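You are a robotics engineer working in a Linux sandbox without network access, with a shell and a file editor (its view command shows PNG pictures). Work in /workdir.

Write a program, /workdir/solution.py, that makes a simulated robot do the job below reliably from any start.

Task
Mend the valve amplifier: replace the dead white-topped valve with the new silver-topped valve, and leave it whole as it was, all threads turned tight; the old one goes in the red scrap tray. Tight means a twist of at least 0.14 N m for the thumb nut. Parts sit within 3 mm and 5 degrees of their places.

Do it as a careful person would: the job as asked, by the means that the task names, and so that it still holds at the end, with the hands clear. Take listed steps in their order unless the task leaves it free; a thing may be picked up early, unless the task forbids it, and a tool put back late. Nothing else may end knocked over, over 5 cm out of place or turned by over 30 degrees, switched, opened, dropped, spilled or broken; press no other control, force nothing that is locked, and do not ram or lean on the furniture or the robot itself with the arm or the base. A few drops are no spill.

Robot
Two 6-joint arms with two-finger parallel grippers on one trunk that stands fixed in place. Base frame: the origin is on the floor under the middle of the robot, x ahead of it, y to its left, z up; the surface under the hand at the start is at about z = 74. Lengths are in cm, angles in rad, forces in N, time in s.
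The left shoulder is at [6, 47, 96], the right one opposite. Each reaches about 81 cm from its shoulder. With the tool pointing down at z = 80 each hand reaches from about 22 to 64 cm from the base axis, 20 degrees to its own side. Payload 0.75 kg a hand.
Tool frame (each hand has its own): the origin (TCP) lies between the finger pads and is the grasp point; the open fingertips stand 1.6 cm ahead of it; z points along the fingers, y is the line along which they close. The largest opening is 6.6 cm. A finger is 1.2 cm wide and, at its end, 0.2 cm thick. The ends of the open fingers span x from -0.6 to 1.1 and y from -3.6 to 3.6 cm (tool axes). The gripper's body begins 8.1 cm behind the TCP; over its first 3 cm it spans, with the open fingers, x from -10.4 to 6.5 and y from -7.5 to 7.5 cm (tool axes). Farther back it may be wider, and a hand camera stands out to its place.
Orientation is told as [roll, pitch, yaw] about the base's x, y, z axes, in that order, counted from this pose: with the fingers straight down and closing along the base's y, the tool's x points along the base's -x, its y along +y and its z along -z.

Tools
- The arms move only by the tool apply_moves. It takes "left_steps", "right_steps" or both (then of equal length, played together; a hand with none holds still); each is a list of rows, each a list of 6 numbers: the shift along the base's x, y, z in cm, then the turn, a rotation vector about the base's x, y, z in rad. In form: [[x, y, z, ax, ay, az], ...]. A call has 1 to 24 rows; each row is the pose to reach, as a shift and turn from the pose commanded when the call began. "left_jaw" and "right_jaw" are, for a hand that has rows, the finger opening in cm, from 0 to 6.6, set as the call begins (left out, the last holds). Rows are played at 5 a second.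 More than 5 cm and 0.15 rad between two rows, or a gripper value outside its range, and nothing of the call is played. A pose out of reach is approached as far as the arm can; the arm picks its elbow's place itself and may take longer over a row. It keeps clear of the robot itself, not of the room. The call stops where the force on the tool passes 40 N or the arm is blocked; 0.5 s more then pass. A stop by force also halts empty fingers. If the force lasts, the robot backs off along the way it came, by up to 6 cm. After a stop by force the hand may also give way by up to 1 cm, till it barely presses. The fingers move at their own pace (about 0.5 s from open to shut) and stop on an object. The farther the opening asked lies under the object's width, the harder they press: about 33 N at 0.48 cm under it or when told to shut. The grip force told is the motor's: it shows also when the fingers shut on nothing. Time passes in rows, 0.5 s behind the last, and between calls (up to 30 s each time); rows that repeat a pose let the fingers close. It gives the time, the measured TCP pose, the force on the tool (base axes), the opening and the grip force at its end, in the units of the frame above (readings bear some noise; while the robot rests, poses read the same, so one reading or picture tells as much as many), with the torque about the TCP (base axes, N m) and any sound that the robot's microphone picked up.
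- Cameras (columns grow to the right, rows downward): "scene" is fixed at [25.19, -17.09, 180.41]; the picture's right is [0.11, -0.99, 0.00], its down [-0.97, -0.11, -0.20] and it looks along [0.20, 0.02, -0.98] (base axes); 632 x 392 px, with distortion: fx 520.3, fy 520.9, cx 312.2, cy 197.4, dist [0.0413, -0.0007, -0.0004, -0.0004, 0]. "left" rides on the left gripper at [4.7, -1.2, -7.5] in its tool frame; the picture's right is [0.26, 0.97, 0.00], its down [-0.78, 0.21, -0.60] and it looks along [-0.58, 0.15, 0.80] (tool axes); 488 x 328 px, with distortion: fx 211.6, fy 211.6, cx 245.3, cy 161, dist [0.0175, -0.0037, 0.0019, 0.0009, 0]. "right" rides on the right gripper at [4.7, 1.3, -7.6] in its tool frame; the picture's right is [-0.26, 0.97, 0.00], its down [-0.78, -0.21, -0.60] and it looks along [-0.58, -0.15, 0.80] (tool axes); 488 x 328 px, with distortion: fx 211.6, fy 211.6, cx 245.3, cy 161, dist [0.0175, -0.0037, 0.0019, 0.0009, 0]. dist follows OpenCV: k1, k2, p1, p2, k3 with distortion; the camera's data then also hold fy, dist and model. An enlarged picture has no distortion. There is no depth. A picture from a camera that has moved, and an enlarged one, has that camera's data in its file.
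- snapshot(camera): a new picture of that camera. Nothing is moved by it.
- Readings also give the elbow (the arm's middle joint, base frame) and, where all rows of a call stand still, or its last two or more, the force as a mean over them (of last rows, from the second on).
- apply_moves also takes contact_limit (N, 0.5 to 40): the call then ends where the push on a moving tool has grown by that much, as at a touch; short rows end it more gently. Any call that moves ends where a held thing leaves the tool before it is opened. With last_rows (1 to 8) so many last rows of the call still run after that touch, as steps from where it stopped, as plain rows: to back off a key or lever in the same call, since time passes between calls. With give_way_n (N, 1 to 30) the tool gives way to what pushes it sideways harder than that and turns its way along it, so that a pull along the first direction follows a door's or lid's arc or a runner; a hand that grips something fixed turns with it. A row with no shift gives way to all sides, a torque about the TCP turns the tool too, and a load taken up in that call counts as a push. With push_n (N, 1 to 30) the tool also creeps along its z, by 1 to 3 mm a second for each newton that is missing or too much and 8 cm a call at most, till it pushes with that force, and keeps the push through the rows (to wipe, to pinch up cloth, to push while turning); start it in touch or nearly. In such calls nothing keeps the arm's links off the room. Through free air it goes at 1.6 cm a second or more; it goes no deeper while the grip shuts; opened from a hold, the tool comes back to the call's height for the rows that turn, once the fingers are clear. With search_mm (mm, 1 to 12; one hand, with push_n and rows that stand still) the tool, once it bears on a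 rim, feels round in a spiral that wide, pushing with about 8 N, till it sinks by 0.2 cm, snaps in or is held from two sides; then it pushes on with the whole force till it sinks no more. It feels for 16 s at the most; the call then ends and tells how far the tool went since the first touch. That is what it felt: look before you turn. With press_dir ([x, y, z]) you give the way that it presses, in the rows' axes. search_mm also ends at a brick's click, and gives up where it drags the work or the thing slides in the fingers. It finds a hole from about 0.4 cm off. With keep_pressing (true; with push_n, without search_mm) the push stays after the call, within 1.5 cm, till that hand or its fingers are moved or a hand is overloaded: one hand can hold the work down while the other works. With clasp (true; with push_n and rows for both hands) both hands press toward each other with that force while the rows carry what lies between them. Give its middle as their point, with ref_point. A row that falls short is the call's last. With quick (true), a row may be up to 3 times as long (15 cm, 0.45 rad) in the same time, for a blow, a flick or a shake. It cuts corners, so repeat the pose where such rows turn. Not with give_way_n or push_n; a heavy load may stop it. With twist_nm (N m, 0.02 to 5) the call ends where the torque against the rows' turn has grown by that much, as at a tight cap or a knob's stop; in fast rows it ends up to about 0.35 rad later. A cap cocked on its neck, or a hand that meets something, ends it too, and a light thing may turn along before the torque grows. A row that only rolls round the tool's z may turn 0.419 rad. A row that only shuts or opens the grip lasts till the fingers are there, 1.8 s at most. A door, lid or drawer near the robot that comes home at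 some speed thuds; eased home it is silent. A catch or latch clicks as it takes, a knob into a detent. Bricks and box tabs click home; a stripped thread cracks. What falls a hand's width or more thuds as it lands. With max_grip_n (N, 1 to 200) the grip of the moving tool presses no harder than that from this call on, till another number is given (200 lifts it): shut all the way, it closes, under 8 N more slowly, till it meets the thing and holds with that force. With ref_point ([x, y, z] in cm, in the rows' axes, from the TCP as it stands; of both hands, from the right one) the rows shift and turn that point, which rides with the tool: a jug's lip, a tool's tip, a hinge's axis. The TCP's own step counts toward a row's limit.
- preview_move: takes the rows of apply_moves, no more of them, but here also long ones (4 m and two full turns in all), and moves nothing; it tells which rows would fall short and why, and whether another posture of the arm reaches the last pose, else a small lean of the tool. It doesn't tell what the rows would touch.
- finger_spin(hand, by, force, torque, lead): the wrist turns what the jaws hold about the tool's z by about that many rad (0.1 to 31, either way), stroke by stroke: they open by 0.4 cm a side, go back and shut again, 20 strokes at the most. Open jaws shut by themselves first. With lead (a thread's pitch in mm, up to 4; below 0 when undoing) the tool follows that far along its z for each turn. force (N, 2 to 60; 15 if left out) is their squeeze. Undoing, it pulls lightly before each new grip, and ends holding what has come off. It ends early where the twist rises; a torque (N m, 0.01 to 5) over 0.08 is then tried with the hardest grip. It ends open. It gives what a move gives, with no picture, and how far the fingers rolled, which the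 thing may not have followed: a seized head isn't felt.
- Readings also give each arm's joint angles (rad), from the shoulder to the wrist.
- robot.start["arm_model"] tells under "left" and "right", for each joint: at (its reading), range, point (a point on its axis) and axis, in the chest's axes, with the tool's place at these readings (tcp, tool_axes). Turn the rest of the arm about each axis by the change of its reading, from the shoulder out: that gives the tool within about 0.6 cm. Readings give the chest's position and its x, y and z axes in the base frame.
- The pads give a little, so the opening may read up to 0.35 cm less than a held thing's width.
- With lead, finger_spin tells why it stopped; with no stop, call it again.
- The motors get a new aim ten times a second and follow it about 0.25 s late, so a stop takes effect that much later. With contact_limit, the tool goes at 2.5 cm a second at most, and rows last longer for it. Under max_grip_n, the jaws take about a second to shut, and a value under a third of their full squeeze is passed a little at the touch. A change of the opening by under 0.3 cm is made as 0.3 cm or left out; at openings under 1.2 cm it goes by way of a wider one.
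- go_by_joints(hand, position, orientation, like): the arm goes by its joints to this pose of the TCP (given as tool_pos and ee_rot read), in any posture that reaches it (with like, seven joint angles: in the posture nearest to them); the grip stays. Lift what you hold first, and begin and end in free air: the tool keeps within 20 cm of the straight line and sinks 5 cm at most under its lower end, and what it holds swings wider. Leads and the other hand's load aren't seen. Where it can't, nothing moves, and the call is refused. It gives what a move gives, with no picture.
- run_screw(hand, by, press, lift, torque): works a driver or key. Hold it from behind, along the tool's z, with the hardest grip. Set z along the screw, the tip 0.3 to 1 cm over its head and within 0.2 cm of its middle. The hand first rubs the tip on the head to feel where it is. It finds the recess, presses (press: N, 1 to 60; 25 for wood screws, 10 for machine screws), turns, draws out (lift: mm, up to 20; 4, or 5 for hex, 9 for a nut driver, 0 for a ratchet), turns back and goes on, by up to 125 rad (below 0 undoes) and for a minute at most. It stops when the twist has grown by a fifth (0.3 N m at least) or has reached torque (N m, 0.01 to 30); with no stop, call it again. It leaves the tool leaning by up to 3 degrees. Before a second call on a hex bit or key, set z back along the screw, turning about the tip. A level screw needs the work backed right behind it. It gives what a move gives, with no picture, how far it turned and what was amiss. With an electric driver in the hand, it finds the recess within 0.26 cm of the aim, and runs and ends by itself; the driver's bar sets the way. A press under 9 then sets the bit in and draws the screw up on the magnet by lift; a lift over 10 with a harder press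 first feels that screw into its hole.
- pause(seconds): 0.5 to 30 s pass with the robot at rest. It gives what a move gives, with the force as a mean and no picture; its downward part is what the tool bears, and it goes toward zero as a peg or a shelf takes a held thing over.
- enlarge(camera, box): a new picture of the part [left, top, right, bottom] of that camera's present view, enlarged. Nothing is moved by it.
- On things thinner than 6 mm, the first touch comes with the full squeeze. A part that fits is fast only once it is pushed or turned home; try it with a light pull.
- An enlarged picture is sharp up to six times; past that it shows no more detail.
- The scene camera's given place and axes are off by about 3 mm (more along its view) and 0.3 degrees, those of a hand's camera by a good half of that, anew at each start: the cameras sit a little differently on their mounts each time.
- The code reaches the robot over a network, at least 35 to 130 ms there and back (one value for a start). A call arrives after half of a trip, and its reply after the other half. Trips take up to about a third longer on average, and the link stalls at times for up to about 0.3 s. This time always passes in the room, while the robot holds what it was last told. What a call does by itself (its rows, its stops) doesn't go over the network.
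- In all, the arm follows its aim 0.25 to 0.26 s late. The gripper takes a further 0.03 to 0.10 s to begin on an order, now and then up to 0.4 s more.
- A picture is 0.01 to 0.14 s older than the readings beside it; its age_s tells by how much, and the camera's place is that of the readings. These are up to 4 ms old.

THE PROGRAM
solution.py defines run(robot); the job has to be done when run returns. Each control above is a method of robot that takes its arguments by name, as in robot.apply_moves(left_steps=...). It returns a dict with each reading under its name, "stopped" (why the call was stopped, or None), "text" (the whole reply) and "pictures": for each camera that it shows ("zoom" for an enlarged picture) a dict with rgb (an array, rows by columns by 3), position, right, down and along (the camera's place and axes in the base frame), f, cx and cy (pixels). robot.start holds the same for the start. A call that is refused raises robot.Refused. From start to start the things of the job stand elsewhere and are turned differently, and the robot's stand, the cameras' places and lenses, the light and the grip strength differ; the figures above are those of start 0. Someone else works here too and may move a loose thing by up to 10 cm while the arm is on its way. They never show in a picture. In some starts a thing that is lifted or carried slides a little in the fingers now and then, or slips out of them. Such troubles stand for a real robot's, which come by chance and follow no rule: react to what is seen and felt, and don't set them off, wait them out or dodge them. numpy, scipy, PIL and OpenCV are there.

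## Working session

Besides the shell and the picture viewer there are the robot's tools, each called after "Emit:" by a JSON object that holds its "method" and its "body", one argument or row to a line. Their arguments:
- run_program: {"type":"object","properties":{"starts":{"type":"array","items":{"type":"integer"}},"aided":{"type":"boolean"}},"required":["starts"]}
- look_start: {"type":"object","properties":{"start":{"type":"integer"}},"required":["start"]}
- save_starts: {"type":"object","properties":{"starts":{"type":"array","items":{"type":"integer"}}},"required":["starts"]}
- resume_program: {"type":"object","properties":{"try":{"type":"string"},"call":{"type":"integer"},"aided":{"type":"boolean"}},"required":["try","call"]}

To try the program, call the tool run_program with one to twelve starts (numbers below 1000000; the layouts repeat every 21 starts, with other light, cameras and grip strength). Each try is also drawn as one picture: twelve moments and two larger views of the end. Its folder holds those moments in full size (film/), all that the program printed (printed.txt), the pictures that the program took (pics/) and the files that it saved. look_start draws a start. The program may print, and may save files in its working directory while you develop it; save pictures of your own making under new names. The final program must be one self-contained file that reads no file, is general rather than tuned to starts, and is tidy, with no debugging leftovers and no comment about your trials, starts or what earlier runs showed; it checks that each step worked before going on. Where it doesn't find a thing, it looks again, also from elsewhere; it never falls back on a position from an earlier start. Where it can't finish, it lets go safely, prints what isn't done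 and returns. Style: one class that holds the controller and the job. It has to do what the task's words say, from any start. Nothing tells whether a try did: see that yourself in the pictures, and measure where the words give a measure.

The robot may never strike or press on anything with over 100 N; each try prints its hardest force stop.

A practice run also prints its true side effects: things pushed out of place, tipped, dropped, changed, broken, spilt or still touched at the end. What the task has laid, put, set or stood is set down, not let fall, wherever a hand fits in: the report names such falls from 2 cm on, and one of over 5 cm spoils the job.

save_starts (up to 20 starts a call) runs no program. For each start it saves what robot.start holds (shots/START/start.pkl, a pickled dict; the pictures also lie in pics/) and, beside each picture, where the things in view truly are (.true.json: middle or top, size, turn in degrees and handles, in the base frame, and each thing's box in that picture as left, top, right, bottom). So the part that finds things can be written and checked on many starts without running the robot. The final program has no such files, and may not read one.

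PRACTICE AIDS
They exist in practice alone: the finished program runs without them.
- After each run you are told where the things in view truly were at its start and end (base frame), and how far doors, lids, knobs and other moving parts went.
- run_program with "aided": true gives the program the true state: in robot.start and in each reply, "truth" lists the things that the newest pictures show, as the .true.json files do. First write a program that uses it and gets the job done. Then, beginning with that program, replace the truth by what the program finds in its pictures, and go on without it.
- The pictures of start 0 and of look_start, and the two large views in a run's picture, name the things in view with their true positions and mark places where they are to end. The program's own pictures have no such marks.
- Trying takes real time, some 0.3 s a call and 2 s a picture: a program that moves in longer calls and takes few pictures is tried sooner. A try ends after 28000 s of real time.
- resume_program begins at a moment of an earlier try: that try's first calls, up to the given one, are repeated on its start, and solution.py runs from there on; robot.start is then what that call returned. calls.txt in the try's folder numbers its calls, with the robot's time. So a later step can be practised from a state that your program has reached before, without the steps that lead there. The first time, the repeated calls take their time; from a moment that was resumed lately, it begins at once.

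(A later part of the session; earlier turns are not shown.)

```bash
cd /workdir && cat src/h_job.py dev/harness.py; cat dev/build.sh dev/sum.sh dev/brief.sh dev/ed.py dev/mock.py dev/calls.py; cat /tmp/exp.py
```

```text
    # ----------------------------------------------------------------------------------------------- job

    def survey(self):
        """Calibrate the cameras and find the amplifier, the block, the new valve and the tray."""
        for hand in self.left, self.right:
            self.stand_by(hand)
            self.calibrate(hand)
        self.find_amplifier(self.right)
        for name in 'block', 'new valve', 'tray':
            self.recall(self.things[name])

    def stand_valve(self):
        """Pick the new valve up slantwise and stand it in the block, where it can be taken from above."""
        valve, block = self.things['new valve'], self.things['block']
        self.recall(block)
        self.recall(valve)
        grips = [(3 * (slant - .95), grip_pose(3.3, 0, -slant) @ pose(-.2 * EZ)) for slant in (.95, 1.1, 1.25)]
        goals = [(0, block.T @ pose(BLOCK_Z * EZ) @ turned(yaw)) for yaw in headings(24)]
        if self.plan(valve, grips, goals, [self.right]).cost > 3:
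            self.lay_ready(valve, grips[0][1])
        hand, seat = self.fetch(valve, grips, goals, [self.right])
        in_block = inv(block.T) @ seat
        self.travel(hand, shifted(seat, 4 * EZ) @ inv(hand.grip))
        self.confirm(hand, block)
        seat = self.engage(hand, block.T @ in_block)
        self.glide(hand, shifted(seat, -.1 * EZ) @ inv(hand.grip), .3)
        self.release(hand, seat)

    def lay_ready(self, valve, slanted):
        """Lay a valve where the slanted grip is easy."""
        grips = [(abs(lean) + 3 * abs(roll), grip_pose(3.3, flip + roll, np.cos(flip) * (lean - np.pi / 2)) @ pose(-.3 * EZ))
                 for flip in (0, np.pi) for lean in (0, .25, -.25) for roll in (0, .25, -.25, .45, -.45)]
        scene = self.scene(without=valve)
        goals = [(cost + 2 * self.effort(self.right, T @ slanted, VALVE.opening, scene), T)
                 for cost, T in self.parking(valve, (-10, -28), headings(8))[:200]]
        if valve.T is not None and self.plan(valve, grips, goals, self.hands).cost == np.inf:
            self.shove(valve, grips, scene)
        self.set_down(*self.fetch(valve, grips, goals))

    def shove(self, valve, grips, scene):
        """Push a valve that lies too near a wall for any grip along its length, toward the robot."""
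        hand, way = self.use(self.right), -np.sign(valve.T[0, 2])
        paths = [[valve.T @ pose((way * along - .4) * EZ) @ grip for along in (-6.3, -1, 4.5)] for _, grip in grips]
        costs = [sum(self.effort(hand, T, 1.2, scene) for T in path) for path in paths]
        if min(costs) == np.inf:
            raise Trouble(f'the {valve.name} cannot be reached')
        start, _, end = paths[np.argmin(costs)]
        self.travel(hand, shifted(start, 5 * EZ), jaw=1.2)
        self.sight(hand)
        self.glide(hand, start)
        self.glide(hand, end, .6)
        self.rise(hand, 5)
        valve.T, valve.last = None, end[:3, 3]

    def grips(self, sort):
        """Ways to take an upright part from above."""
        yaws = (np.pi / 2, -np.pi / 2) if sort.folds == 2 else headings(8)
        leans = (0,) if sort is NUT else (0, .15, -.15, .3, -.3)
        return [(abs(lean), grip_pose(sort.hold, yaw, lean)) for yaw in yaws for lean in leans]

    def park(self, name, spot):
        """Take a part off the amplifier and stand it on the table."""
        thing = self.things[name]
        self.set_down(*self.fetch(thing, self.grips(thing.sort), self.parking(thing, spot)))

    def wound(self, hand, T, grip, angle):
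        """A round part's pose, turned so that the last joint reads an angle in a grip on it."""
        return T @ turned(hand.side * (self.solve(hand, T @ grip)[5] - angle))

    def stroke(self, hand, angle, jaw):
        """Set the fingers, then turn the last joint to an angle."""
        rest = self.eased(hand)
        self.play(hand, [rest] * 3 + [rest + ROLL * (angle - rest[5])], jaw)

    def spin(self, hand, nut, way):
        """Give a nut a full stroke: way is 1 to tighten and -1 to undo."""
        self.stroke(hand, way * hand.side * STROKE, 0)
        self.check_grip(hand, nut)
        nut.screwed += 2 * way * STROKE
        nut.T = shifted(nut.seat, LEAD * np.clip(THREAD - nut.screwed, 0, THREAD) * EZ)

    def regrip(self, hand, nut, angle):
        """Open the fingers, turn them back to an angle and centre them on a nut again."""
        self.stroke(hand, angle, NUT.opening)
        nut.T = self.wound(hand, nut.T, NUT_GRIP, angle)
        self.trim(hand, nut.T @ NUT_GRIP, moved(inv(NUT_GRIP), NUT.middle), within=.008)

    def reach_nut(self, nut, way):
        """Put a hand round a nut on its stud, wound up for a stroke."""
        hand = self.use(self.choose(nut, self.grips(NUT), [(0, nut.T)]).hand)
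        nut.T = self.wound(hand, nut.T, NUT_GRIP, -way * hand.side * STROKE)
        self.approach(hand, nut, NUT_GRIP)
        return hand

    def undo(self, name, spot):
        """Spin a thumb nut off its stud and stand it on the table."""
        nut = self.things[name]
        self.recall(nut)
        if nut.fitted:
            hand = self.reach_nut(nut, -1)
            for _ in range(12):
                self.spin(hand, nut, -1)
                if nut.screwed < -STROKE and self.comes_off(hand, nut):
                    break
                self.regrip(hand, nut, hand.side * STROKE)
            else:
                raise Trouble(f'the {name} does not come off')
        self.park(name, spot)

    def comes_off(self, hand, nut):
        """Pull lightly at a nut in the fingers, and keep it if it follows."""
        seat = nut.T = self.wound(hand, nut.T, NUT_GRIP, self.joints(hand)[5])
        self.grasp(hand, nut, NUT_GRIP)
        self.lower(hand, -1.3, PAD)
        if self.height_over(hand, seat) > .4:
            nut.fitted = False
            self.rise(hand, 2)
            return True
        self.lower(hand, 1.3, PAD)
        hand.held, nut.T = None, seat
        return False

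    def do_up(self, name):
        """Start a thumb nut on its stud and spin it down tight."""
        nut = self.things[name]
        self.recall(nut)
        if nut.fitted:
            hand = self.reach_nut(nut, 1)
        else:
            hand, _ = self.fetch(nut, self.grips(NUT), [(0, nut.seat @ turned(yaw)) for yaw in headings(8)])
            self.engage(hand, self.wound(hand, nut.seat, inv(hand.grip), -hand.side * STROKE))
            hand.held, nut.fitted, nut.screwed, nut.T = None, True, 0, shifted(nut.seat, LEAD * THREAD * EZ)
        for _ in range(10):
            if max(0, nut.screwed) + 3 * STROKE < THREAD:
                nut.screwed = max(0, nut.screwed)
                self.spin(hand, nut, 1)
            elif self.tighten(hand, nut):
                self.set_jaw(hand, NUT.opening)
                return self.rise(hand, 4)
            self.regrip(hand, nut, -hand.side * STROKE)
        raise Trouble(f'the {name} does not get tight')

    def tighten(self, hand, nut):
        """Turn a nut on in small steps, for a stroke at the most, and tell whether it has got tight.

        The twist as read includes the wrist's friction. Weak fingers may slip before it is well over the least.
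        """
        twists = [0] * 7
        self.set_jaw(hand, 0)
        self.check_grip(hand, nut)
        while hand.side * hand.command[5] < STROKE - .25:
            self.roll(hand, hand.side * (.09 if max(twists[-2:]) > .11 else .25))
            twists.append(-np.dot(self.now[hand.name + '_torque'], (self.bench() @ self.where(hand))[:3, 2]))
            if np.mean(twists[-2:]) > TIGHT + .11 or np.mean(twists[-7:]) > TIGHT + .03:
                return True
        return False

    def find_dead(self):
        """Tell the dead valve by its white top; a silver top mirrors the room and is mostly dark."""
        hand, valves = self.use(self.right), [self.things[side + ' valve'] for side in ('right', 'left')]
        for yaw in np.pi / 2, -np.pi / 2, 0:
            self.travel(hand, grip_pose(18, yaw, -.2), jaw=6.6)
            view = self.sight(hand)[0]
            tops = [moved(valve.T, square(.5, .1) + 7 * EZ) for valve in valves]
            if in_sight(view, np.vstack(tops), self.screens(hand)).all():
                light = [np.percentile(colours(view, top).sum(1), 30) for top in tops]
                if max(light) > 1.5 * min(light):
                    self.dead = valves[int(np.argmax(light))]
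                    self.things['new valve'].seat = self.dead.seat
                    return
        raise Trouble('the dead valve cannot be told from the good one')

    def scrap(self):
        """Pull the dead valve, pass it to the left hand, and lay it in the tray."""
        valve, tray = self.dead, self.things['tray']
        right, left = self.hands
        if left.held is not valve:
            middle = moved(inv(self.bench()), [34, 2, 92])
            goals = [(0, pose(middle) @ turned(yaw) @ VALVE.rest @ turned(roll))
                     for yaw in (-1.6, -2, -2.4) for roll in headings(8)]
            hand, goal = self.fetch(valve, self.grips(VALVE), goals, [right])
            self.travel(right, goal @ inv(right.grip))
            self.sight(right)
            T = self.where(right) @ right.grip
            valve.T, grip = T @ turned(np.arctan2(-T[2, 1], -T[2, 0])), grip_pose(1.2, 0, -1.8)
            self.approach(left, valve, grip, .6, .4)
            self.grasp(left, valve, grip)
            self.set_jaw(right, 5)
            right.held = None
            self.glide(right, self.where(right) @ pose(-7 * EZ), 1.5)
            self.stand_by(right)
        lying = [pose([0, 0, .4]) @ turned(yaw) @ pose(-1.85 * EX) @ VALVE.rest for yaw in (np.pi / 2, -np.pi / 2)]
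        self.recall(tray)
        self.travel(left, pose(tray.T[:3, 3] + 16 * EZ) @ grip_pose(0, -np.pi / 2))
        self.confirm(left, tray)
        self.set_down(*self.fetch(valve, [], [(0, tray.T @ T) for T in lying], [left]))

    def refit(self, name, force):
        """Take a part from the table and push it home on its seat."""
        thing = self.things[name]
        goals = [(0, thing.seat @ turned(yaw)) for yaw in headings(2 if thing.sort.folds == 2 else 8)]
        hand, seat = self.fetch(thing, self.grips(thing.sort), goals)
        seat = self.engage(hand, seat, feel=thing.sort is VALVE)
        self.push_home(hand, seat, force)
        thing.fitted = True
        self.release(hand, seat)

    def steps(self):
        return [('find the things', self.survey),
                ('stand the new valve up', self.stand_valve),
                ('undo the right nut', self.undo, 'right nut', (-12, -21)),
                ('undo the left nut', self.undo, 'left nut', (-12, -16)),
                ('lift the cage off', self.park, 'cage', (-17, 2)),
                ('pull the right cap', self.park, 'right cap', (-17, -18)),
                ('pull the left cap', self.park, 'left cap', (-17, -23)),
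                ('lift the retainer off', self.park, 'retainer', (-12, -33)),
                ('find the dead valve', self.find_dead),
                ('put the dead valve in the tray', self.scrap),
                ('plug the new valve in', self.refit, 'new valve', 20),
                ('put the retainer back', self.refit, 'retainer', 4),
                ('push the left cap on', self.refit, 'left cap', 20),
                ('push the right cap on', self.refit, 'right cap', 20),
                ('put the cage back', self.refit, 'cage', 4),
                ('tighten the right nut', self.do_up, 'right nut'),
                ('tighten the left nut', self.do_up, 'left nut')]

    def recover(self):
        """After a trouble, note what has left the fingers, and get the hands off the work."""
        self.cov[42:, 42:] += np.diag([.4, .4, 0, .015]) ** 2
        for hand in self.hands:
            if hand.held and abs(self.width(hand) - hand.held.sort.width) > .5:
                hand.held.last, hand.held.fitted, hand.held = self.where(hand)[:3, 3], False, None
            with suppress(Trouble, self.robot.Refused):
                if not hand.held and self.width(hand) < 6:
                    self.set_jaw(hand, min(6.6, self.width(hand) + 1.2))
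                if hand.adrift:
                    self.anchor(hand)
                if self.where(hand)[2, 3] < 18:
                    self.rise(hand, 3)

    def attempt(self, step, *arguments):
        """Do a step, and after a trouble take it up again from where things then are."""
        for _ in range(5):
            try:
                step(*arguments)
                return True
            except (Trouble, self.robot.Refused) as trouble:
                print(f'Trouble: {trouble}.')
                self.recover()
        return False

    def withdraw(self, hand):
        """Lay down what a hand still holds, and take the hand clear."""
        if hand.held:
            self.park(hand.held.name, (-14, -24))
        self.stand_by(hand)

    def mend(self):
        steps = self.steps()
        while steps and self.attempt(*steps[0][1:]):
            steps.pop(0)
        for hand in self.hands:
            self.attempt(self.withdraw, hand)
        print('Not done: ' + ', '.join(step[0] for step in steps) + '.' if steps else 'The amplifier is mended.')


def run(robot):
    Mender(robot).mend()

# ================================================================ development harness
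import pickle, time, sys, os
np.set_printoptions(precision=2, suppress=True, linewidth=200)
SORTS = {k.name: k for k in (NUT, CAP, CAGE, RETAINER, VALVE, BLOCK, TRAY, AMPLIFIER)}
class Logged:
    def __init__(s, robot):
        s.r = robot; s.start = robot.start; s.Refused = robot.Refused; s.f = open('log.pkl', 'wb'); s.n = 0; s.truth = None
        s.put('start', {}, robot.start)
    def put(s, name, k, r):
        r = dict(r); r.pop('pictures', None)
        pickle.dump((s.n, name, k, r), s.f); s.f.flush(); s.n += 1
    def note(s, **k):
        pickle.dump((s.n - 1, 'note', k, {}), s.f); s.f.flush()
    def __getattr__(s, name):
        def f(**k):
            r = getattr(s.r, name)(**k); s.put(name, k, r)
            if name == 'enlarge': s.truth = r.get('truth')
            if r.get('heard'): log('     heard:', r['heard'], 'call', s.n - 1)
            if r.get('stopped') or 'out of reach' in r['text']:
                log('     STOPPED:', r['stopped'], [l for l in r['text'].split('\n') if not l.startswith(('left_', 'right_', 'chest'))])
            return r
        return f
def draw(view, items, colours=((0, 255, 0), (255, 0, 255), (0, 255, 255))):
    im = np.ascontiguousarray(view.rgb[:, :, ::-1]).copy()
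    for (body, T, screens), c in zip(items, colours):
        for u in outline(body, T, view, screens).pixels: cv2.circle(im, (int(u[0] * 8), int(u[1] * 8)), 4, c, -1, cv2.LINE_AA, 3)
    return im
_make_view = make_view
def make_view(picture, T, cast):
    v = _make_view(picture, T, cast); v.rgb = picture['rgb']; return v
_print = print; LOG = []; STRICT = False
def log(*a):
    with open('log.txt', 'a') as f: _print(*a, file=f)
_recognise = recognise
def recognise(sort, view, screens, *a, **k):
    t = time.time(); f = _recognise(sort, view, screens, *a, **k)
    if hasattr(view, 'nv') and not hasattr(view, 'T0'):
        log(f'  v{view.nv} recognise {sort.name} {f.score:.2f}', *((f.T[:3, 3], f.T[:3, 2], f'n{f.support:.0f}') if f.score else ()), f'{time.time()-t:.1f}s')
        if f.score: cv2.imwrite(f's{view.nv:03d}.jpg', draw(view, [(sort.shape, f.T, screens)]))
    return f
_tint = tint
def tint(view, points, colour):
    t = _tint(view, points, colour)
    if len(points) <= 121: log(f'  v{view.nv} tint {t.sum()/121:.2f} of {len(points)}')
    return t
class Dev(Mender):
    nv = 0; base = 0
    def say(self, *a): log(f'[{self.now["time"]:.0f}s c{self.robot.n - 1 + self.base}]', *a)
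    def look(self, hand, focus=None, radius=None):
        v = super().look(hand, focus, radius); v.nv = self.nv; self.nv += 1; self.last = v
        cv2.imwrite(f'v{v.nv:03d}.png', v.rgb[:, :, ::-1])
        self.robot.note(nv=v.nv, view=hand.name, T=v.T, tool=self.where(hand), w=self.width(hand), f=v.f, c=v.c, cast=v.cast, bench=self.bench(), mount=hand.mount,
                        held=hand.held and hand.held.name, grip=hand.grip, things={n: (t.sort.name, t.T, t.fitted) for n, t in self.things.items()})
        return v
    def calibrate(self, hand):
        m = hand.mount; f = super().calibrate(hand); log('  mount', hand.name, f'{f.score:.2f}', hand.mount[:3, 3] - m[:3, 3]); return f
    def locate(self, hand, views, *a, **k):
        before = self.where(hand); t = time.time(); f = super().locate(hand, views, *a, **k); d = gap(inv(f.T) @ before, before)
        log(f'  v{views[0].nv} locate {hand.name[0]} {f.score:.2f} n{f.support:.0f} far {f.surprise*2:.1f}', d[:3], np.degrees(d[3:]).round(1), '' if f.good else 'BAD')
        for v in views:
            self.robot.note(nv=v.nv, Tfit=v.T, score=f.score, good=f.good)
            cv2.imwrite(f'd{v.nv:03d}.jpg', draw(v, [(self.scene(), pose() if f.good else f.T, self.screens(hand))]))
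        return f
    def spot(self, hand, thing, view, *a, **k):
        T = thing.T; f = super().spot(hand, thing, view, *a, **k); d = gap(f.T, T)
        log(f'  v{view.nv} spot {thing.name} {f.score:.2f} n{f.support:.0f}', f.T[:3, 3], 'by', d[:3], np.degrees(d[3:]).round(1), '' if f.good else 'BAD')
        cv2.imwrite(f'p{view.nv:03d}.jpg', draw(view, [(thing.sort.shape, f.T, self.screens(hand))]))
        return f
    def inspect(self, hand, views, *a, **k):
        f = super().inspect(hand, views, *a, **k); d = offset(inv(self.where(hand)) @ f.T @ inv(hand.taken), pose(), PAD)
        log(f'  v{views[-1].nv} inspect {hand.held.name} {f.score:.2f} n{f.support:.0f}', d[:3], np.degrees(d[3:]).round(1), '' if f.good else 'BAD')
        cv2.imwrite(f'i{views[-1].nv:03d}.jpg', draw(views[-1], [(hand.held.sort.shape, f.T, self.screens(hand, False)), (self.scene(), pose(), self.screens(hand))]))
        return f
    def force(self, hand): return np.array(self.now[hand.name + '_contact_force'])
    def plan(self, thing, *a, **k):
        t = time.time(); p = super().plan(thing, *a, **k)
        self.say('plan', thing.name, f'{p.cost:.2f} {time.time()-t:.1f}s', *((p.hand.name, self.solve(p.hand, thing.T @ p.grip) if thing.T is not None else '', '->', p.goal[:3, 3], self.solve(p.hand, p.goal @ p.grip)) if p.cost < np.inf else ()))
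        return p
    def trim(self, hand, goal, point=PAD, *a, **k):
        e = lambda: moved(self.where(hand), point) - moved(goal, point); a0 = e(); n = self.robot.n; super().trim(hand, goal, point, *a, **k)
        log('  trim', a0, '->', e(), np.degrees(gap(self.where(hand), goal)[3:]).round(1), self.robot.n - n, 'calls')
    def grasp(self, hand, thing, *a, **k):
        try: return super().grasp(hand, thing, *a, **k)
        finally: self.say('grasp', thing.name, self.width(hand), self.force(hand))
    def height_over(self, hand, seat):
        m = hand.held.sort.mouth; j = moved(self.where(hand) @ hand.grip, m) - moved(seat, m); h = super().height_over(hand, seat)
        self.say(f'height {hand.held.name} seen {h:.2f} joints', j, 'force', self.force(hand)); return h
    def release(self, hand, T):
        self.say('release', hand.held.name, 'off', gap(self.where(hand) @ hand.grip, T)[:3], 'force', self.force(hand)); return super().release(hand, T)
    def recover(self):
        import traceback; self.say('RECOVER', traceback.format_exc().strip().split('\n')[-1]); super().recover()
    def attempt(self, step, *a):
        if STRICT: step(*a); return True
        return super().attempt(step, *a)
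    def go(self, first, last=99):
        for k, (label, step, *a) in list(enumerate(self.steps()))[first:last]:
            self.say(f'==== {k} {label}'); 
            if not self.attempt(step, *a): self.say('GAVE UP'); break
            self.save(str(k + 1))
        if last == 99:
            for hand in self.hands: self.attempt(self.withdraw, hand)
            self.say('END')
    def tighten(self, hand, nut):
        n = self.robot.n; self.twists = []; r = super().tighten(hand, nut); self.say('tighten', r, np.array(self.twists), self.width(hand), self.now[hand.name + '_gripper_force']); return r
    def roll(self, hand, *a, **k):
        super().roll(hand, *a, **k); self.twists.append(self.now[hand.name + '_torque'][2])
    twists = []
    def play(self, hand, commands, jaw=None):
        q0, c0 = self.joints(hand), hand.command
        try: super().play(hand, commands, jaw)
        finally: self.robot.note(play=hand.name, q0=q0, c0=c0, q=self.joints(hand), c=hand.command, way=hand.way.copy(), rows=len(commands), jaw=jaw, held=hand.held and hand.held.name, by=[sys._getframe(i).f_code.co_name for i in (1, 2, 3)], t=self.now['time'])
    def seek_seated(self, hand, thing):
        r = super().seek_seated(hand, thing)
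        if r: self.say('SEATED', thing.name, thing.T[:3, 3])
        return r
    def stroke(self, hand, angle, jaw, **k):
        r = super().stroke(hand, angle, jaw, **k)
        if jaw == 0: self.say('stroke', f'{self.joints(hand)[5]:.2f}', self.width(hand), self.now[hand.name + '_torque'][2], self.force(hand))
        return r
    def save(self, name):
        st = {k: v for k, v in self.__dict__.items() if k not in ('robot', 'last')}; st['now'] = {k: v for k, v in self.now.items() if k != 'pictures'}
        st['base'] = self.robot.n - 1 + self.base; pickle.dump(st, open(f'state_{name}.pkl', 'wb')); self.say('CHECKPOINT', name)
    @classmethod
    def resume(cls, robot, path):
        s = cls.__new__(cls); s.__dict__.update(pickle.load(open(path, 'rb'))); s.robot = robot
        for t in s.things.values(): t.sort = SORTS[t.sort.name]
        return s
    def true(self, *words):
        for t in self.robot.truth or []:
            if any(w in t['name'] for w in words): log('     truth', t['name'], np.array(t['centre']) - self.bench()[:3, 3], t.get('yaw'), t.get('tilt'))
#!/bin/bash
# build.sh [experiment file]: dev solution = sources + harness + experiment
cd /workdir; cat src/[a-h]_*.py > dev/job.py; cat dev/job.py dev/harness.py > dev/devjob.py
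if [ -n "$1" ]; then cat dev/devjob.py $1 > solution.py; python3 -m py_compile solution.py; fi
#!/bin/bash
# sum.sh PREFIX: one block per run with troubles
for d in /workdir/runs/$1*; do echo "## $(basename $d): $(grep -c . $d/log.txt) lines, last: $(grep -v CHECKP $d/log.txt | grep '^\[' | tail -1 | cut -c1-60)"
awk '/====/{step=$0; sub(/.*==== /,"",step)} /RECOVER|GAVE UP|tighten (True|False)|heard.*(thud|crack|clat|break|smash)|STOPPED/ && !/left the tool.*time:/ {print "   (" step ") " $0}' $d/log.txt | sed 's/  */ /g; s/<run_path>.//; s/Trouble: //; s/; the commanded pose.*//; s/stopped in row//; s/ arm was stopped//' | cut -c1-${2:-170} | head -${3:-14}; done
#!/bin/bash
# brief.sh run [pattern]: log without the routine good fits
awk '!( ($2=="locate" && $NF!="BAD") || ($2=="recognise") || /CHECKPOINT/ )' /workdir/runs/$1/log.txt | sed 's/  */ /g; s/\[ /[/g; s/ \]/]/g' | cut -c1-150
def sub(path,a,b,cnt=1):
    path='/workdir/'+path; s=open(path).read(); assert a in s,(path,a); open(path,'w').write(s.replace(a,b,cnt))
def cut(path,a,b,new):
    path='/workdir/'+path; s=open(path).read(); i=s.index(a); j=s.index(b,i) if b else len(s); open(path,'w').write(s[:i]+new+s[j:])
A,B,C,D,E,F,G,H=['src/'+n+'.py' for n in 'a_geometry b_shapes c_models d_vision e_control f_sensing g_handling h_job'.split()]
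HAR='dev/harness.py'
import sys, pickle, json; sys.path.insert(0, '/workdir/dev')
from job import *
np.set_printoptions(precision=2, suppress=True, linewidth=200)
class R: Refused = KeyError
def mock(start):
    r = R(); r.start = pickle.load(open(f'/workdir/shots/{start}/start.pkl', 'rb')); m = Mender(r)
    t = json.load(open(f'/workdir/shots/{start}/pics/000_scene.true.json')); t = t if isinstance(t, list) else t['things']
    y0 = {0:-15,11:-15,13:-15,17:-15,18:-15,15:-15,19:-15,1:-10,7:-10,8:-10,9:-10}.get(start, -5)
    m.state[42:44] = 50.7 if start in (15, 19) else 45.65, y0
    m.things['block'].T = pose([-.25, -22, 0]); m.things['tray'].T = pose([.3, 23.2, 0])
    return m
VALVES = {0:(46,-29.9,0),1:(33.6,-22.6,-119),2:(35,-31.5,102),3:(37.1,-30.9,-127),4:(54.2,-25.2,33),5:(58.5,-30.5,99),6:(61.4,-30.6,145),7:(54.4,-34.1,-67),8:(57.9,-35.2,28),9:(51.1,-30.2,-52),10:(53.1,-35.3,24),11:(57.2,-36.2,98),12:(32.3,1.4,-62),13:(53.4,-35.6,-55),14:(57.2,-26,-81),15:(56.6,-41.4,-109),16:(37.1,-33.7,-41),17:(54.9,-38.3,155),18:(30.9,-18.3,175),19:(35.5,-33.9,104)}
def lying(m, x, y, yaw):
    T = turned(np.radians(yaw)) @ VALVE.rest
    return shifted(T, (moved(inv(m.bench()), [x, y, 74]) - moved(T, 2.85 * EZ)) * [1, 1, 0])
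import pickle,sys,numpy as np
np.set_printoptions(precision=3,suppress=True,linewidth=200)
run,a,b,h=sys.argv[1],int(sys.argv[2]),int(sys.argv[3]),sys.argv[4]
f=open(f'/workdir/runs/{run}/log.pkl','rb')
while True:
    try: n,name,k,r=pickle.load(f)
    except Exception: break
    if a<=n<=b and name in('apply_moves','go_by_joints'): print(n,name[0],len(k.get(h+'_steps',[])),k.get(h+'_jaw'),np.delete(r[h+'_joint angles'],2),r[h+'_tool_pos'],r[h+'_contact_force'],r[h+'_grip_width'],r[h+'_gripper_force'],r[h+'_torque'][2],r.get('heard') or '')
def run(robot):
    s = Dev(Logged(robot)); s.go(0)
```

```bash
cd /workdir && ls runs | tail -12; dev/sum.sh 031; dev/brief.sh 031_start43 | grep -n "plan\|====" | cut -c1-170 | head -60
```

```text
029_start27
029_start31
029_start33
029_start41
030_start42
030_start43
030_start54
030_start62
031_start43
031_start44
031_start45
031_start46
## 031_start43: 340 lines, last: [807s c531] END
 (7 lift the retainer off) [376s c210] RECOVER the right hand does not get to its place
 (15 tighten the right nut) [796s c524] tighten True [ 0. 0.05 0.07 0. -0.02 0.05 0.05 0.04 0.08 0.07 0.03 0.06 0.14 0.17 0.22 0.18 0.26 0.21] 2.07 32.8
 (16 tighten the left nut) [799s c526] RECOVER there is no good grip for the left nut
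 (16 tighten the left nut) [800s c527] RECOVER there is no good grip for the left nut
 (16 tighten the left nut) [801s c528] RECOVER there is no good grip for the left nut
 (16 tighten the left nut) [803s c529] RECOVER there is no good grip for the left nut
 (16 tighten the left nut) [803s c529] RECOVER there is no good grip for the left nut
 (16 tighten the left nut) [803s c529] GAVE UP
## 031_start44: 342 lines, last: [886s c560] END
 (15 tighten the right nut) [743s c479] tighten True [ 0.04 -0.01 0.02 -0.02 -0.03 0.01 -0.01 0.01 0.01 -0.01 -0.01 -0.01 0.09 0.16 0.23 0.21 0.25 0.24 0.23] 2.07 32.9
 (16 tighten the left nut) [870s c552] tighten False [0.07 0.05 0.02 0.09 0.06 0.07 0.06 0.02 0.04 0.03 0.07 0.04 0.05 0.04 0.04 0.04 0.01 0.04 0.02 0.06 0.03 0.09 0.12 0
 (16 tighten the left nut) [878s c556] tighten True [0.25 0.22] 2.07 33.2
## 031_start45: 158 lines, last: [418s c236] END
 (3 undo the left nut) heard: thud call 148
 (3 undo the left nut) [307s c151] RECOVER the left ( 9 (left hand): the held thing left the tool
 (3 undo the left nut) [325s c164] RECOVER the left nut is not where it was
 (3 undo the left nut) [361s c190] RECOVER the left nut was not found
 (3 undo the left nut) [388s c212] RECOVER the left nut was not found
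 (3 undo the left nut) [415s c234] RECOVER the left nut was not found
 (3 undo the left nut) [415s c234] GAVE UP
## 031_start46: 374 lines, last: [928s c600] END
 (11 put the retainer back) STOPPED:  2 (right hand): the force on the tool passed its limit at 49 N (the readings are from after the stop)
 (11 put the retainer back) [529s c322] RECOVER the right ( 2 (right hand): the force on the tool passed its limit at 49 N (the readings are from after the stop)
 (15 tighten the right nut) [802s c526] tighten True [ 0.03 0.05 0.05 0.06 -0.03 -0.01 0.07 0.06 0.02 0.01 0.05 -0.01 0.01 0.1 0.22 0.26 0.31] 2.07 32.1
 (16 tighten the left nut) [921s c596] tighten True [ 0.04 0.04 0.02 0.01 -0.01 0.04 0.01 0.03 0.03 0.04 0.13 0.14 0.17 0.2 0.24 0.31] 2.07 31.9
1:[0s c0] ==== 0 find the things
8:[21s c18] ==== 1 stand the new valve up
9:[21s c18] plan new valve inf 0.0s
10:[21s c18] plan new valve 0.48 0.2s right [0.71 0.44 2.1 0.04 0.56 2.86] -> [-10.71 -27.29 1.49] [0.21 0.34 2.29 0.04 0.46 1.07]
11:[21s c18] plan new valve 0.48 0.2s right [0.71 0.44 2.1 0.04 0.56 2.86] -> [-10.71 -27.29 1.49] [0.21 0.34 2.29 0.04 0.46 1.07]
18:[47s c35] plan new valve 0.29 0.1s right [-0.07 0.6 1.96 0.5 1.06 0.46] -> [-0.1 -22.03 2.26] [-0.06 0.71 1.76 1.01 1.21 -2.42]
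31:[77s c61] ==== 2 undo the right nut
32:[77s c61] plan right nut 0.47 0.1s right [0.62 0.51 1.38 0.04 1.2 -0.07] -> [0. -7.8 13.5] [0.62 0.51 1.38 0.04 1.2 -0.07]
53:[170s c95] plan right nut 0.14 0.0s right -> [-12. -21. 0.] [0.52 0.35 2.27 0.05 0.47 -0.18]
57:[182s c104] ==== 3 undo the left nut
58:[182s c104] plan left nut 4.53 0.1s right [0.83 0.93 0.62 0.04 1.46 0.13] -> [0. 7.8 13.5] [0.83 0.93 0.62 0.04 1.46 0.13]
79:[269s c132] plan left nut 1.26 0.0s right -> [-12. 16. 0.] [1.11 1.11 0.72 -0.02 1.23 -1.93]
85:[278s c140] ==== 4 lift the cage off
86:[278s c140] plan cage 0.12 0.1s right [0.74 0.74 1.12 0.05 1.24 -0.75] -> [-17. 2. 0.] [1.04 0.51 1.67 0.05 0.91 -0.45]
93:[309s c162] ==== 5 pull the right cap
94:[309s c162] plan right cap 0.71 0.4s right [0.71 0.66 1.22 -0.08 1.32 -0.74] -> [-17. -18. 0.] [0.71 0.37 2.24 0.02 0.63 0.02]
103:[331s c179] ==== 6 pull the left cap
104:[331s c179] plan left cap 0.99 0.7s right [0.74 0.72 1.13 0.29 1.05 2.31] -> [-17. -23. 0.] [0.59 0.39 2.24 -0.03 0.76 -0.05]
114:[360s c198] ==== 7 lift the retainer off
115:[360s c198] plan retainer 1.27 0.3s right [0.82 0.95 0.72 -0.16 1.65 -0.67] -> [-12. -33. 0.] [0.34 0.36 2.36 -0.47 0.54 -0.7]
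118:[378s c212] plan retainer 1.27 0.1s right [0.82 0.95 0.72 -0.16 1.65 -0.67] -> [-12. -33. 0.] [0.34 0.36 2.36 -0.48 0.54 -0.7]
127:[398s c229] ==== 8 find the dead valve
128:[403s c231] ==== 9 put the dead valve in the tray
129:[403s c231] plan right valve 0.13 0.2s right [0.71 0.71 1.26 0.03 1.12 -0.77] -> [-10.64 13.12 19.51] [1.28 0.49 2.13 -2.5 1.08 0.57]
140:[452s c261] plan right valve 0.39 0.0s left -> [0.37 26.45 1.89] [0.61 0.75 1.47 0.22 0.83 -1.19]
144:[460s c269] ==== 10 plug the new valve in
145:[460s c269] plan new valve 0.10 0.3s right [0.35 0.44 1.83 0.04 0.82 0.18] -> [0. -2.4 4.2] [0.71 0.71 1.26 0.04 1.12 -0.77]
159:[512s c314] ==== 11 put the retainer back
160:[512s c314] plan retainer 1.26 0.1s right [0.13 0.3 2.42 0.04 0.38 -1.37] -> [0. 0. 11.02] [0.74 0.73 1.11 0.04 1.26 -0.75]
174:[561s c356] ==== 12 push the left cap on
175:[561s c356] plan left cap 0.99 0.5s right [0.59 0.39 2.25 -0.03 0.75 -0.05] -> [0. 5.6 11.32] [0.74 0.72 1.14 0.29 1.04 2.3]
190:[607s c394] ==== 13 push the right cap on
191:[607s c394] plan right cap 0.71 1.0s right [0.7 0.37 2.24 0.03 0.63 0.01] -> [0. -5.6 11.32] [0.71 0.65 1.22 -0.07 1.32 -0.76]
205:[648s c426] ==== 14 put the cage back
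206:[648s c426] plan cage 0.12 0.1s right [1.05 0.51 1.68 0.04 0.9 -0.44] -> [0. 0. 3.8] [0.75 0.74 1.12 0.04 1.23 -0.74]
220:[689s c463] ==== 15 tighten the right nut
221:[689s c463] plan right nut 0.26 0.2s right [0.52 0.35 2.27 0.04 0.48 -0.19] -> [0. -7.8 13.5] [0.63 0.51 1.38 0.04 1.2 -0.08]
243:[799s c526] ==== 16 tighten the left nut
244:[799s c526] plan left nut inf 0.2s
246:[800s c527] plan left nut inf 0.2s
248:[801s c528] plan left nut inf 0.2s
250:[803s c529] plan left nut inf 0.2s
252:[803s c529] plan left nut inf 0.2s
```

```bash
cd /workdir && dev/brief.sh 031_start45 | grep -n "====\|RECOVER\|heard" | cut -c1-170 | head -40; ls runs/031_start45 | head -20; ls runs/031_start45/film
```

```text
1:[0s c0] ==== 0 find the things
9:[22s c19] ==== 1 stand the new valve up
24:[76s c59] ==== 2 undo the right nut
50:[182s c98] ==== 3 undo the left nut
72: heard: thud call 148
75:[307s c151] RECOVER <run_path>.Trouble: the left arm was stopped (stopped in row 9 (left hand): the held thing left the tool; the commanded pose is no
80:[325s c164] RECOVER <run_path>.Trouble: the left nut is not where it was
88:[361s c190] RECOVER <run_path>.Trouble: the left nut was not found
96:[388s c212] RECOVER <run_path>.Trouble: the left nut was not found
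104:[415s c234] RECOVER <run_path>.Trouble: the left nut was not found
calls.txt
d003.jpg
d004.jpg
d006.jpg
d008.jpg
d010.jpg
d012.jpg
d013.jpg
d014.jpg
d015.jpg
d016.jpg
d017.jpg
d018.jpg
d019.jpg
d020.jpg
d021.jpg
d022.jpg
d023.jpg
d024.jpg
d025.jpg
00_0s.png
01_26s.png
02_43s.png
03_70s.png
04_94s.png
05_115s.png
06_150s.png
07_177s.png
08_227s.png
09_291s.png
10_345s.png
11_418s.png
```

```bash
cd /workdir && dev/brief.sh 031_start45 | sed -n '50,90p' | cut -c1-170; python3 dev/calls.py 031_start45 140 151 left; cat /tmp/mont.py
```

```text
[182s c98] ==== 3 undo the left nut
[182s c98] plan left nut 7.26 0.1s left [0.86 0.94 0.62 -0.03 1.49 0.02] -> [0. 7.8 13.5] [0.86 0.94 0.62 -0.03 1.49 0.02]
 v29 spot left nut 0.57 n68 [-0.01 7.8 13.52] by [-0.01 -0. 0.02] [-0. 0. 0.] 
 trim [0.19 0.03 -0.26] -> [-0.17 0.12 -0.12] [-2.9 -2.4 -0.3] 8 calls
[215s c115] stroke 2.87 2.06 0.0 [-0.5 1.4 -0.6]
 trim [-0.02 0.16 0.31] -> [0.05 -0.05 -0.45] [-3. -3.1 -0.2] 8 calls
[232s c125] stroke 2.87 2.09 -0.04 [-0.3 -1.1 3.]
 trim [0.11 -0.11 -0.07] -> [0.11 -0.11 -0.07] [-3.4 -3.4 0.] 0 calls
[241s c127] stroke 2.87 2.11 -0.02 [-2.3 4.8 -0.9]
 trim [0.28 -0.25 0.16] -> [0.12 -0.08 0.18] [-3.6 -3.3 -0.1] 3 calls
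[253s c132] stroke 2.87 2.06 0.02 [10.3 -13.2 4.]
 trim [0.08 -0.04 0.07] -> [0.08 -0.04 0.07] [-3.6 -3.3 0.3] 0 calls
[262s c134] stroke 2.87 2.11 -0.03 [3.7 -4.1 2.5]
 trim [0.09 -0.05 0.11] -> [0.09 -0.05 0.11] [-3.7 -3.3 0.5] 0 calls
[271s c136] stroke 2.87 2.06 -0.02 [-5.2 5.9 -0.3]
 trim [0.1 -0.23 0.14] -> [0.02 0.16 0.21] [-3. -3.1 0.1] 1 calls
[281s c139] stroke 2.87 2.09 -0.03 [-2. 1.7 0.4]
 trim [0.09 0.15 0.22] -> [0.09 0.15 0.22] [-3.2 -3.4 0.4] 0 calls
[290s c141] stroke 2.87 2.09 0.0 [-15.6 16.9 -2.9]
[291s c142] grasp left nut 2.09 [-12.4 13.1 -1.7]
 v30 inspect left nut 0.58 n41 [-0.14 0.03 -0.09] [-0. -0.1 0.] 
[292s c144] height left nut seen 0.40 joints [0.03 -0.09 0.3] force [3.8 -4.7 -5.9]
 heard: thud call 148
 trim [0.26 -0.22 0.65] -> [0.1 -0.09 -0.29] [-3.6 -3.2 -0.4] 4 calls
 STOPPED: stopped in row 9 (left hand): the held thing left the tool; the commanded pose is now the measured one ['time: 306.8', "left joints allow a 
[307s c151] RECOVER <run_path>.Trouble: the left arm was stopped (stopped in row 9 (left hand): the held thing left the tool; the commanded pose is no
[310s c154] plan left nut 7.02 0.1s left [0.86 0.93 0.62 -0.03 1.49 0.26] -> [0. 7.8 13.98] [0.86 0.93 0.62 -0.03 1.49 0.26]
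 v32 spot left nut 0.07 n69 [-0.05 7.69 13.98] by [-0.05 -0.11 -0.] [-0. -0. -0.] BAD
 trim [0.21 -0.05 0.03] -> [-0.06 0.02 -0.22] [-2.3 -2.1 -0.3] 4 calls
[325s c164] stroke 2.87 0.43 -0.03 [-0.1 0.4 0.6]
[325s c164] RECOVER <run_path>.Trouble: the left nut is not where it was
 v34 spot left nut 0.00 n0 [0. 7.8 13.96] by [0. 0. 0.] [0. 0. 0.] BAD
 v36 spot left nut 0.13 n71 [-0.15 7.67 13.37] by [-0.15 -0.13 -0.59] [0.7 -0.3 0.] BAD
 v38 spot left nut 0.14 n70 [-0.04 7.57 13.38] by [-0.04 -0.23 -0.58] [2.8 0.9 0.] BAD
 v41 spot left nut 0.20 n49 [-0.08 7.74 13.39] by [-0.08 -0.06 -0.57] [-0.1 2.8 0.] BAD
 v43 spot left nut 0.00 n0 [0. 7.8 13.96] by [0. 0. 0.] [0. 0. 0.] BAD
 v46 spot left nut 0.00 n0 [0. 7.8 13.96] by [0. 0. 0.] [0. 0. 0.] BAD
 v48 spot left nut 0.00 n0 [0. 7.8 13.96] by [0. 0. 0.] [0. 0. 0.] BAD
[361s c190] RECOVER <run_path>.Trouble: the left nut was not found
 v50 spot left nut 0.00 n0 [0. 7.8 13.96] by [0. 0. 0.] [0. 0. 0.] BAD
 v52 spot left nut 0.21 n72 [-0.47 7.87 14.17] by [-0.47 0.07 0.21] [8.8 -0.4 -0.] BAD
140 a 18 3.3 [ 0.855  0.929  0.616 -0.037  1.501 -2.873] [45.56, 2.61, 90.1] [9.4, -10.3, 2.2] 3.29 0.0 0.0 
141 a 18 0 [ 0.855  0.934  0.592 -0.035  1.524  2.871] [45.49, 2.55, 90.53] [-15.6, 16.9, -2.9] 2.09 33.0 0.0 
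142 a 2 0 [ 0.855  0.934  0.592 -0.035  1.524  2.873] [45.49, 2.54, 90.52] [-12.4, 13.1, -1.7] 2.09 32.7 -0.01 
143 a 5 None [ 0.857  0.93   0.59  -0.033  1.525  2.878] [45.48, 2.52, 90.84] [3.8, -4.7, -5.9] 2.09 33.0 0.02 
145 a 5 None [ 0.857  0.925  0.599 -0.037  1.504  2.878] [45.68, 2.34, 90.87] [-8.6, 8.6, 6.0] 2.09 33.1 0.01 
146 a 18 3.3 [ 0.857  0.934  0.593 -0.037  1.503 -2.876] [45.76, 2.26, 90.57] [11.3, -12.0, 1.6] 3.29 0.1 0.0 
147 a 2 None [ 0.857  0.911  0.621 -0.033  1.506 -2.883] [45.42, 2.55, 90.96] [-2.3, 2.0, -4.2] 3.29 0.2 0.0 
148 a 4 None [ 0.853  0.948  0.613 -0.031  1.489 -2.875] [45.68, 2.45, 89.04] [2.8, -2.1, 2.4] 3.29 0.1 0.01 thud
149 a 3 None [ 0.857  0.925  0.595 -0.031  1.517 -2.88 ] [45.5, 2.34, 91.03] [15.4, -17.4, -0.2] 3.29 0.2 0.0 
150 a 4 None [ 0.855  0.939  0.614 -0.03   1.491 -2.887] [45.6, 2.4, 89.56] [-7.3, 9.2, -0.8] 3.29 0.1 0.01 
151 a 18 0 [ 0.846  0.941  0.611 -0.035  1.492 -1.045] [46.1, 2.8, 89.52] [-9.9, 10.7, -2.1] 0.0 25.8 0.03 
import sys,cv2,numpy as np
out=sys.argv[1]; cols=int(sys.argv[2]); fs=sys.argv[3:]
ims=[cv2.imread(f) for f in fs]
h=max(i.shape[0] for i in ims); w=max(i.shape[1] for i in ims)
rows=(len(ims)+cols-1)//cols
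M=np.zeros((rows*h,cols*w,3),np.uint8)
for k,(i,f) in enumerate(zip(ims,fs)):
    i=i.copy()
    cv2.putText(i,f.split('/')[-1][:-4],(3,14),0,0.5,(0,255,255),1)
    M[k//cols*h:k//cols*h+i.shape[0],k%cols*w:k%cols*w+i.shape[1]]=i
cv2.imwrite(out,M)
```

```bash
cd /workdir && grep -l "left the tool" runs/*/log.txt runs/*/printed.txt 2>/dev/null; dev/brief.sh 031_start46 | sed -n '/==== 11/,/==== 12/p' | cut -c1-170; python3 dev/calls.py 031_start46 312 335 right
```

```text
runs/021_start16/log.txt
runs/030_start42/log.txt
runs/030_start54/log.txt
runs/030_start62/log.txt
runs/031_start45/log.txt
runs/021_start16/printed.txt
runs/030_start42/printed.txt
runs/030_start54/printed.txt
runs/030_start62/printed.txt
runs/031_start45/printed.txt
[514s c311] ==== 11 put the retainer back
[514s c311] plan retainer 0.97 0.1s right [0.31 0.34 2.35 0.03 0.45 -1.24] -> [0. 0. 11.02] [0.8 0.94 0.71 0.03 1.49 -0.74]
 v79 locate r 0.71 n7 far 0.8 [-0.1 0.01 0.01] [-0. 0.1 0.4] BAD
 v80 spot retainer 0.61 n177 [-11.93 -32.9 0.07] by [0.09 -0.03 0.07] [-0.2 -0.1 0.2] 
 trim [-0.07 0.03 0.2] -> [0.08 0.04 0.2] [-0.2 -0.3 0.9] 4 calls
 STOPPED: stopped in row 2 (right hand): the force on the tool passed its limit at 49 N (the readings are from after the stop); the commanded pose is 
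[529s c322] grasp retainer 4.71 [2.5 1.4 -1.2]
[529s c322] RECOVER <run_path>.Trouble: the right arm was stopped (stopped in row 2 (right hand): the force on the tool passed its limit at 49 N (the 
[532s c325] plan retainer 0.95 0.1s right [0.31 0.34 2.34 0.03 0.45 -1.24] -> [0. 0. 11.02] [0.8 0.94 0.71 0.03 1.49 -0.74]
 v81 locate r 0.71 n7 far 0.4 [-0.16 0.11 0.02] [0. -0. -0.] BAD
 v82 spot retainer 0.61 n179 [-12.23 -32.88 0.03] by [-0.3 0.02 0.03] [-0.2 -0. 2.2] 
 trim [0.11 0.04 0.21] -> [0.11 0.04 0.21] [0.1 -0.3 -0.] 0 calls
[538s c331] grasp retainer 3.52 [-2.3 0.6 -2.5]
 v84 inspect retainer 0.63 n308 [0.21 -0.02 -0.14] [-0.1 -0.8 -0.1] 
 v86 inspect retainer 0.70 n302 [0.21 -0.02 -0.13] [-0.1 -0.9 -0.1] 
 trim [-0.05 0.18 0.17] -> [0.07 0.06 0.78] [0.5 -0.7 0.1] 2 calls
 v87 inspect retainer 0.75 n150 [0.17 -0.02 -0.12] [0. -0.7 -0.] 
[555s c345] height retainer seen 0.50 joints [-0.04 -0.31 0.35] force [-4.8 -5.9 1.5]
 v88 inspect retainer 0.71 n153 [-0.12 -0.02 -0.06] [0.1 -0.2 0.1] 
[560s c349] height retainer seen -0.08 joints [0.09 -0.15 -0.08] force [-3.5 -3.8 9.5]
[562s c350] release retainer off [0.08 0.16 -0.17] force [14.9 16.8 3.8]
 v90 spot retainer 0.73 n170 [0.01 -0.03 11.04] by [0.01 -0.03 0.02] [0.2 0.1 -0.1] 
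[564s c354] ==== 12 push the left cap on
312 a 24 4.8 [ 0.311  0.202  2.342  0.024  0.593 -1.237] [33.36, -37.91, 79.42] [2.3, 0.8, 5.3] 4.81 0.0 -0.07 
313 a 1 4.8 [ 0.311  0.262  2.346  0.024  0.529 -1.237] [33.42, -37.93, 77.61] [1.9, 0.1, 4.2] 4.81 0.1 0.01 
316 a 2 None [ 0.311  0.3    2.344  0.028  0.497 -1.243] [33.35, -37.96, 76.54] [-6.0, -0.7, 3.5] 4.81 0.1 0.08 
317 a 2 None [ 0.309  0.333  2.344  0.03   0.463 -1.248] [33.47, -37.98, 75.61] [-7.1, -2.3, 19.2] 4.83 1.7 0.06 
318 a 1 None [ 0.309  0.333  2.344  0.028  0.461 -1.246] [33.5, -37.98, 75.61] [-9.8, -2.6, 22.3] 4.9 3.0 -0.07 
319 a 1 None [ 0.311  0.333  2.344  0.023  0.459 -1.25 ] [33.54, -37.95, 75.6] [-7.8, -1.4, 28.5] 4.99 6.3 0.03 
320 a 1 None [ 0.312  0.333  2.344  0.017  0.457 -1.246] [33.57, -37.95, 75.6] [-10.0, -0.9, 29.3] 5.04 7.3 -0.08 
321 a 1 None [ 0.312  0.333  2.344  0.016  0.456 -1.244] [33.56, -37.95, 75.6] [-8.8, -0.8, 29.1] 5.01 7.4 -0.09 
322 a 2 0 [ 0.319  0.328  2.351  0.009  0.454 -1.243] [33.42, -37.9, 75.66] [2.5, 1.4, -1.2] 4.71 0.0 0.09 
323 a 2 5.91 [ 0.319  0.328  2.351  0.014  0.461 -1.244] [33.26, -37.85, 75.65] [2.9, 0.5, -4.6] 5.91 0.2 0.06 
324 g 0 None [ 0.319  0.328  2.351  0.007  0.459 -1.234] [33.3, -37.87, 75.65] [3.7, 1.2, -2.3] 5.91 0.0 -0.05 
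325 a 3 None [ 0.319  0.227  2.347  0.009  0.571 -1.237] [33.17, -37.91, 78.65] [-1.9, -0.7, -7.6] 5.91 0.0 0.08 
326 a 1 4.8 [ 0.311  0.264  2.344  0.024  0.539 -1.243] [33.32, -37.97, 77.62] [-5.9, -0.1, 4.6] 4.83 0.1 0.05 
329 a 2 None [ 0.309  0.293  2.351  0.026  0.494 -1.271] [33.26, -38.01, 76.63] [2.6, 0.6, 4.6] 4.83 0.0 0.06 
330 a 2 None [ 0.311  0.328  2.354  0.03   0.45  -1.279] [33.33, -37.93, 75.61] [1.4, -0.8, 14.3] 4.83 0.5 0.0 
331 a 2 0 [ 0.314  0.326  2.358  0.033  0.459 -1.279] [32.99, -37.89, 75.6] [-2.3, 0.6, -2.5] 3.52 32.3 -0.01 
332 a 5 None [ 0.314  0.257  2.356  0.03   0.529 -1.272] [33.02, -37.91, 77.63] [2.3, -0.2, -7.9] 3.52 31.2 -0.07 
333 a 2 None [ 0.314  0.208  2.349  0.028  0.592 -1.269] [32.95, -37.93, 79.15] [-1.4, -1.3, -6.9] 3.52 32.0 -0.05 
334 a 23 None [ 0.808  0.916  0.607  0.028  1.587 -0.74 ] [45.71, -4.68, 91.04] [3.8, 3.3, 4.6] 3.52 32.3 0.04 
```

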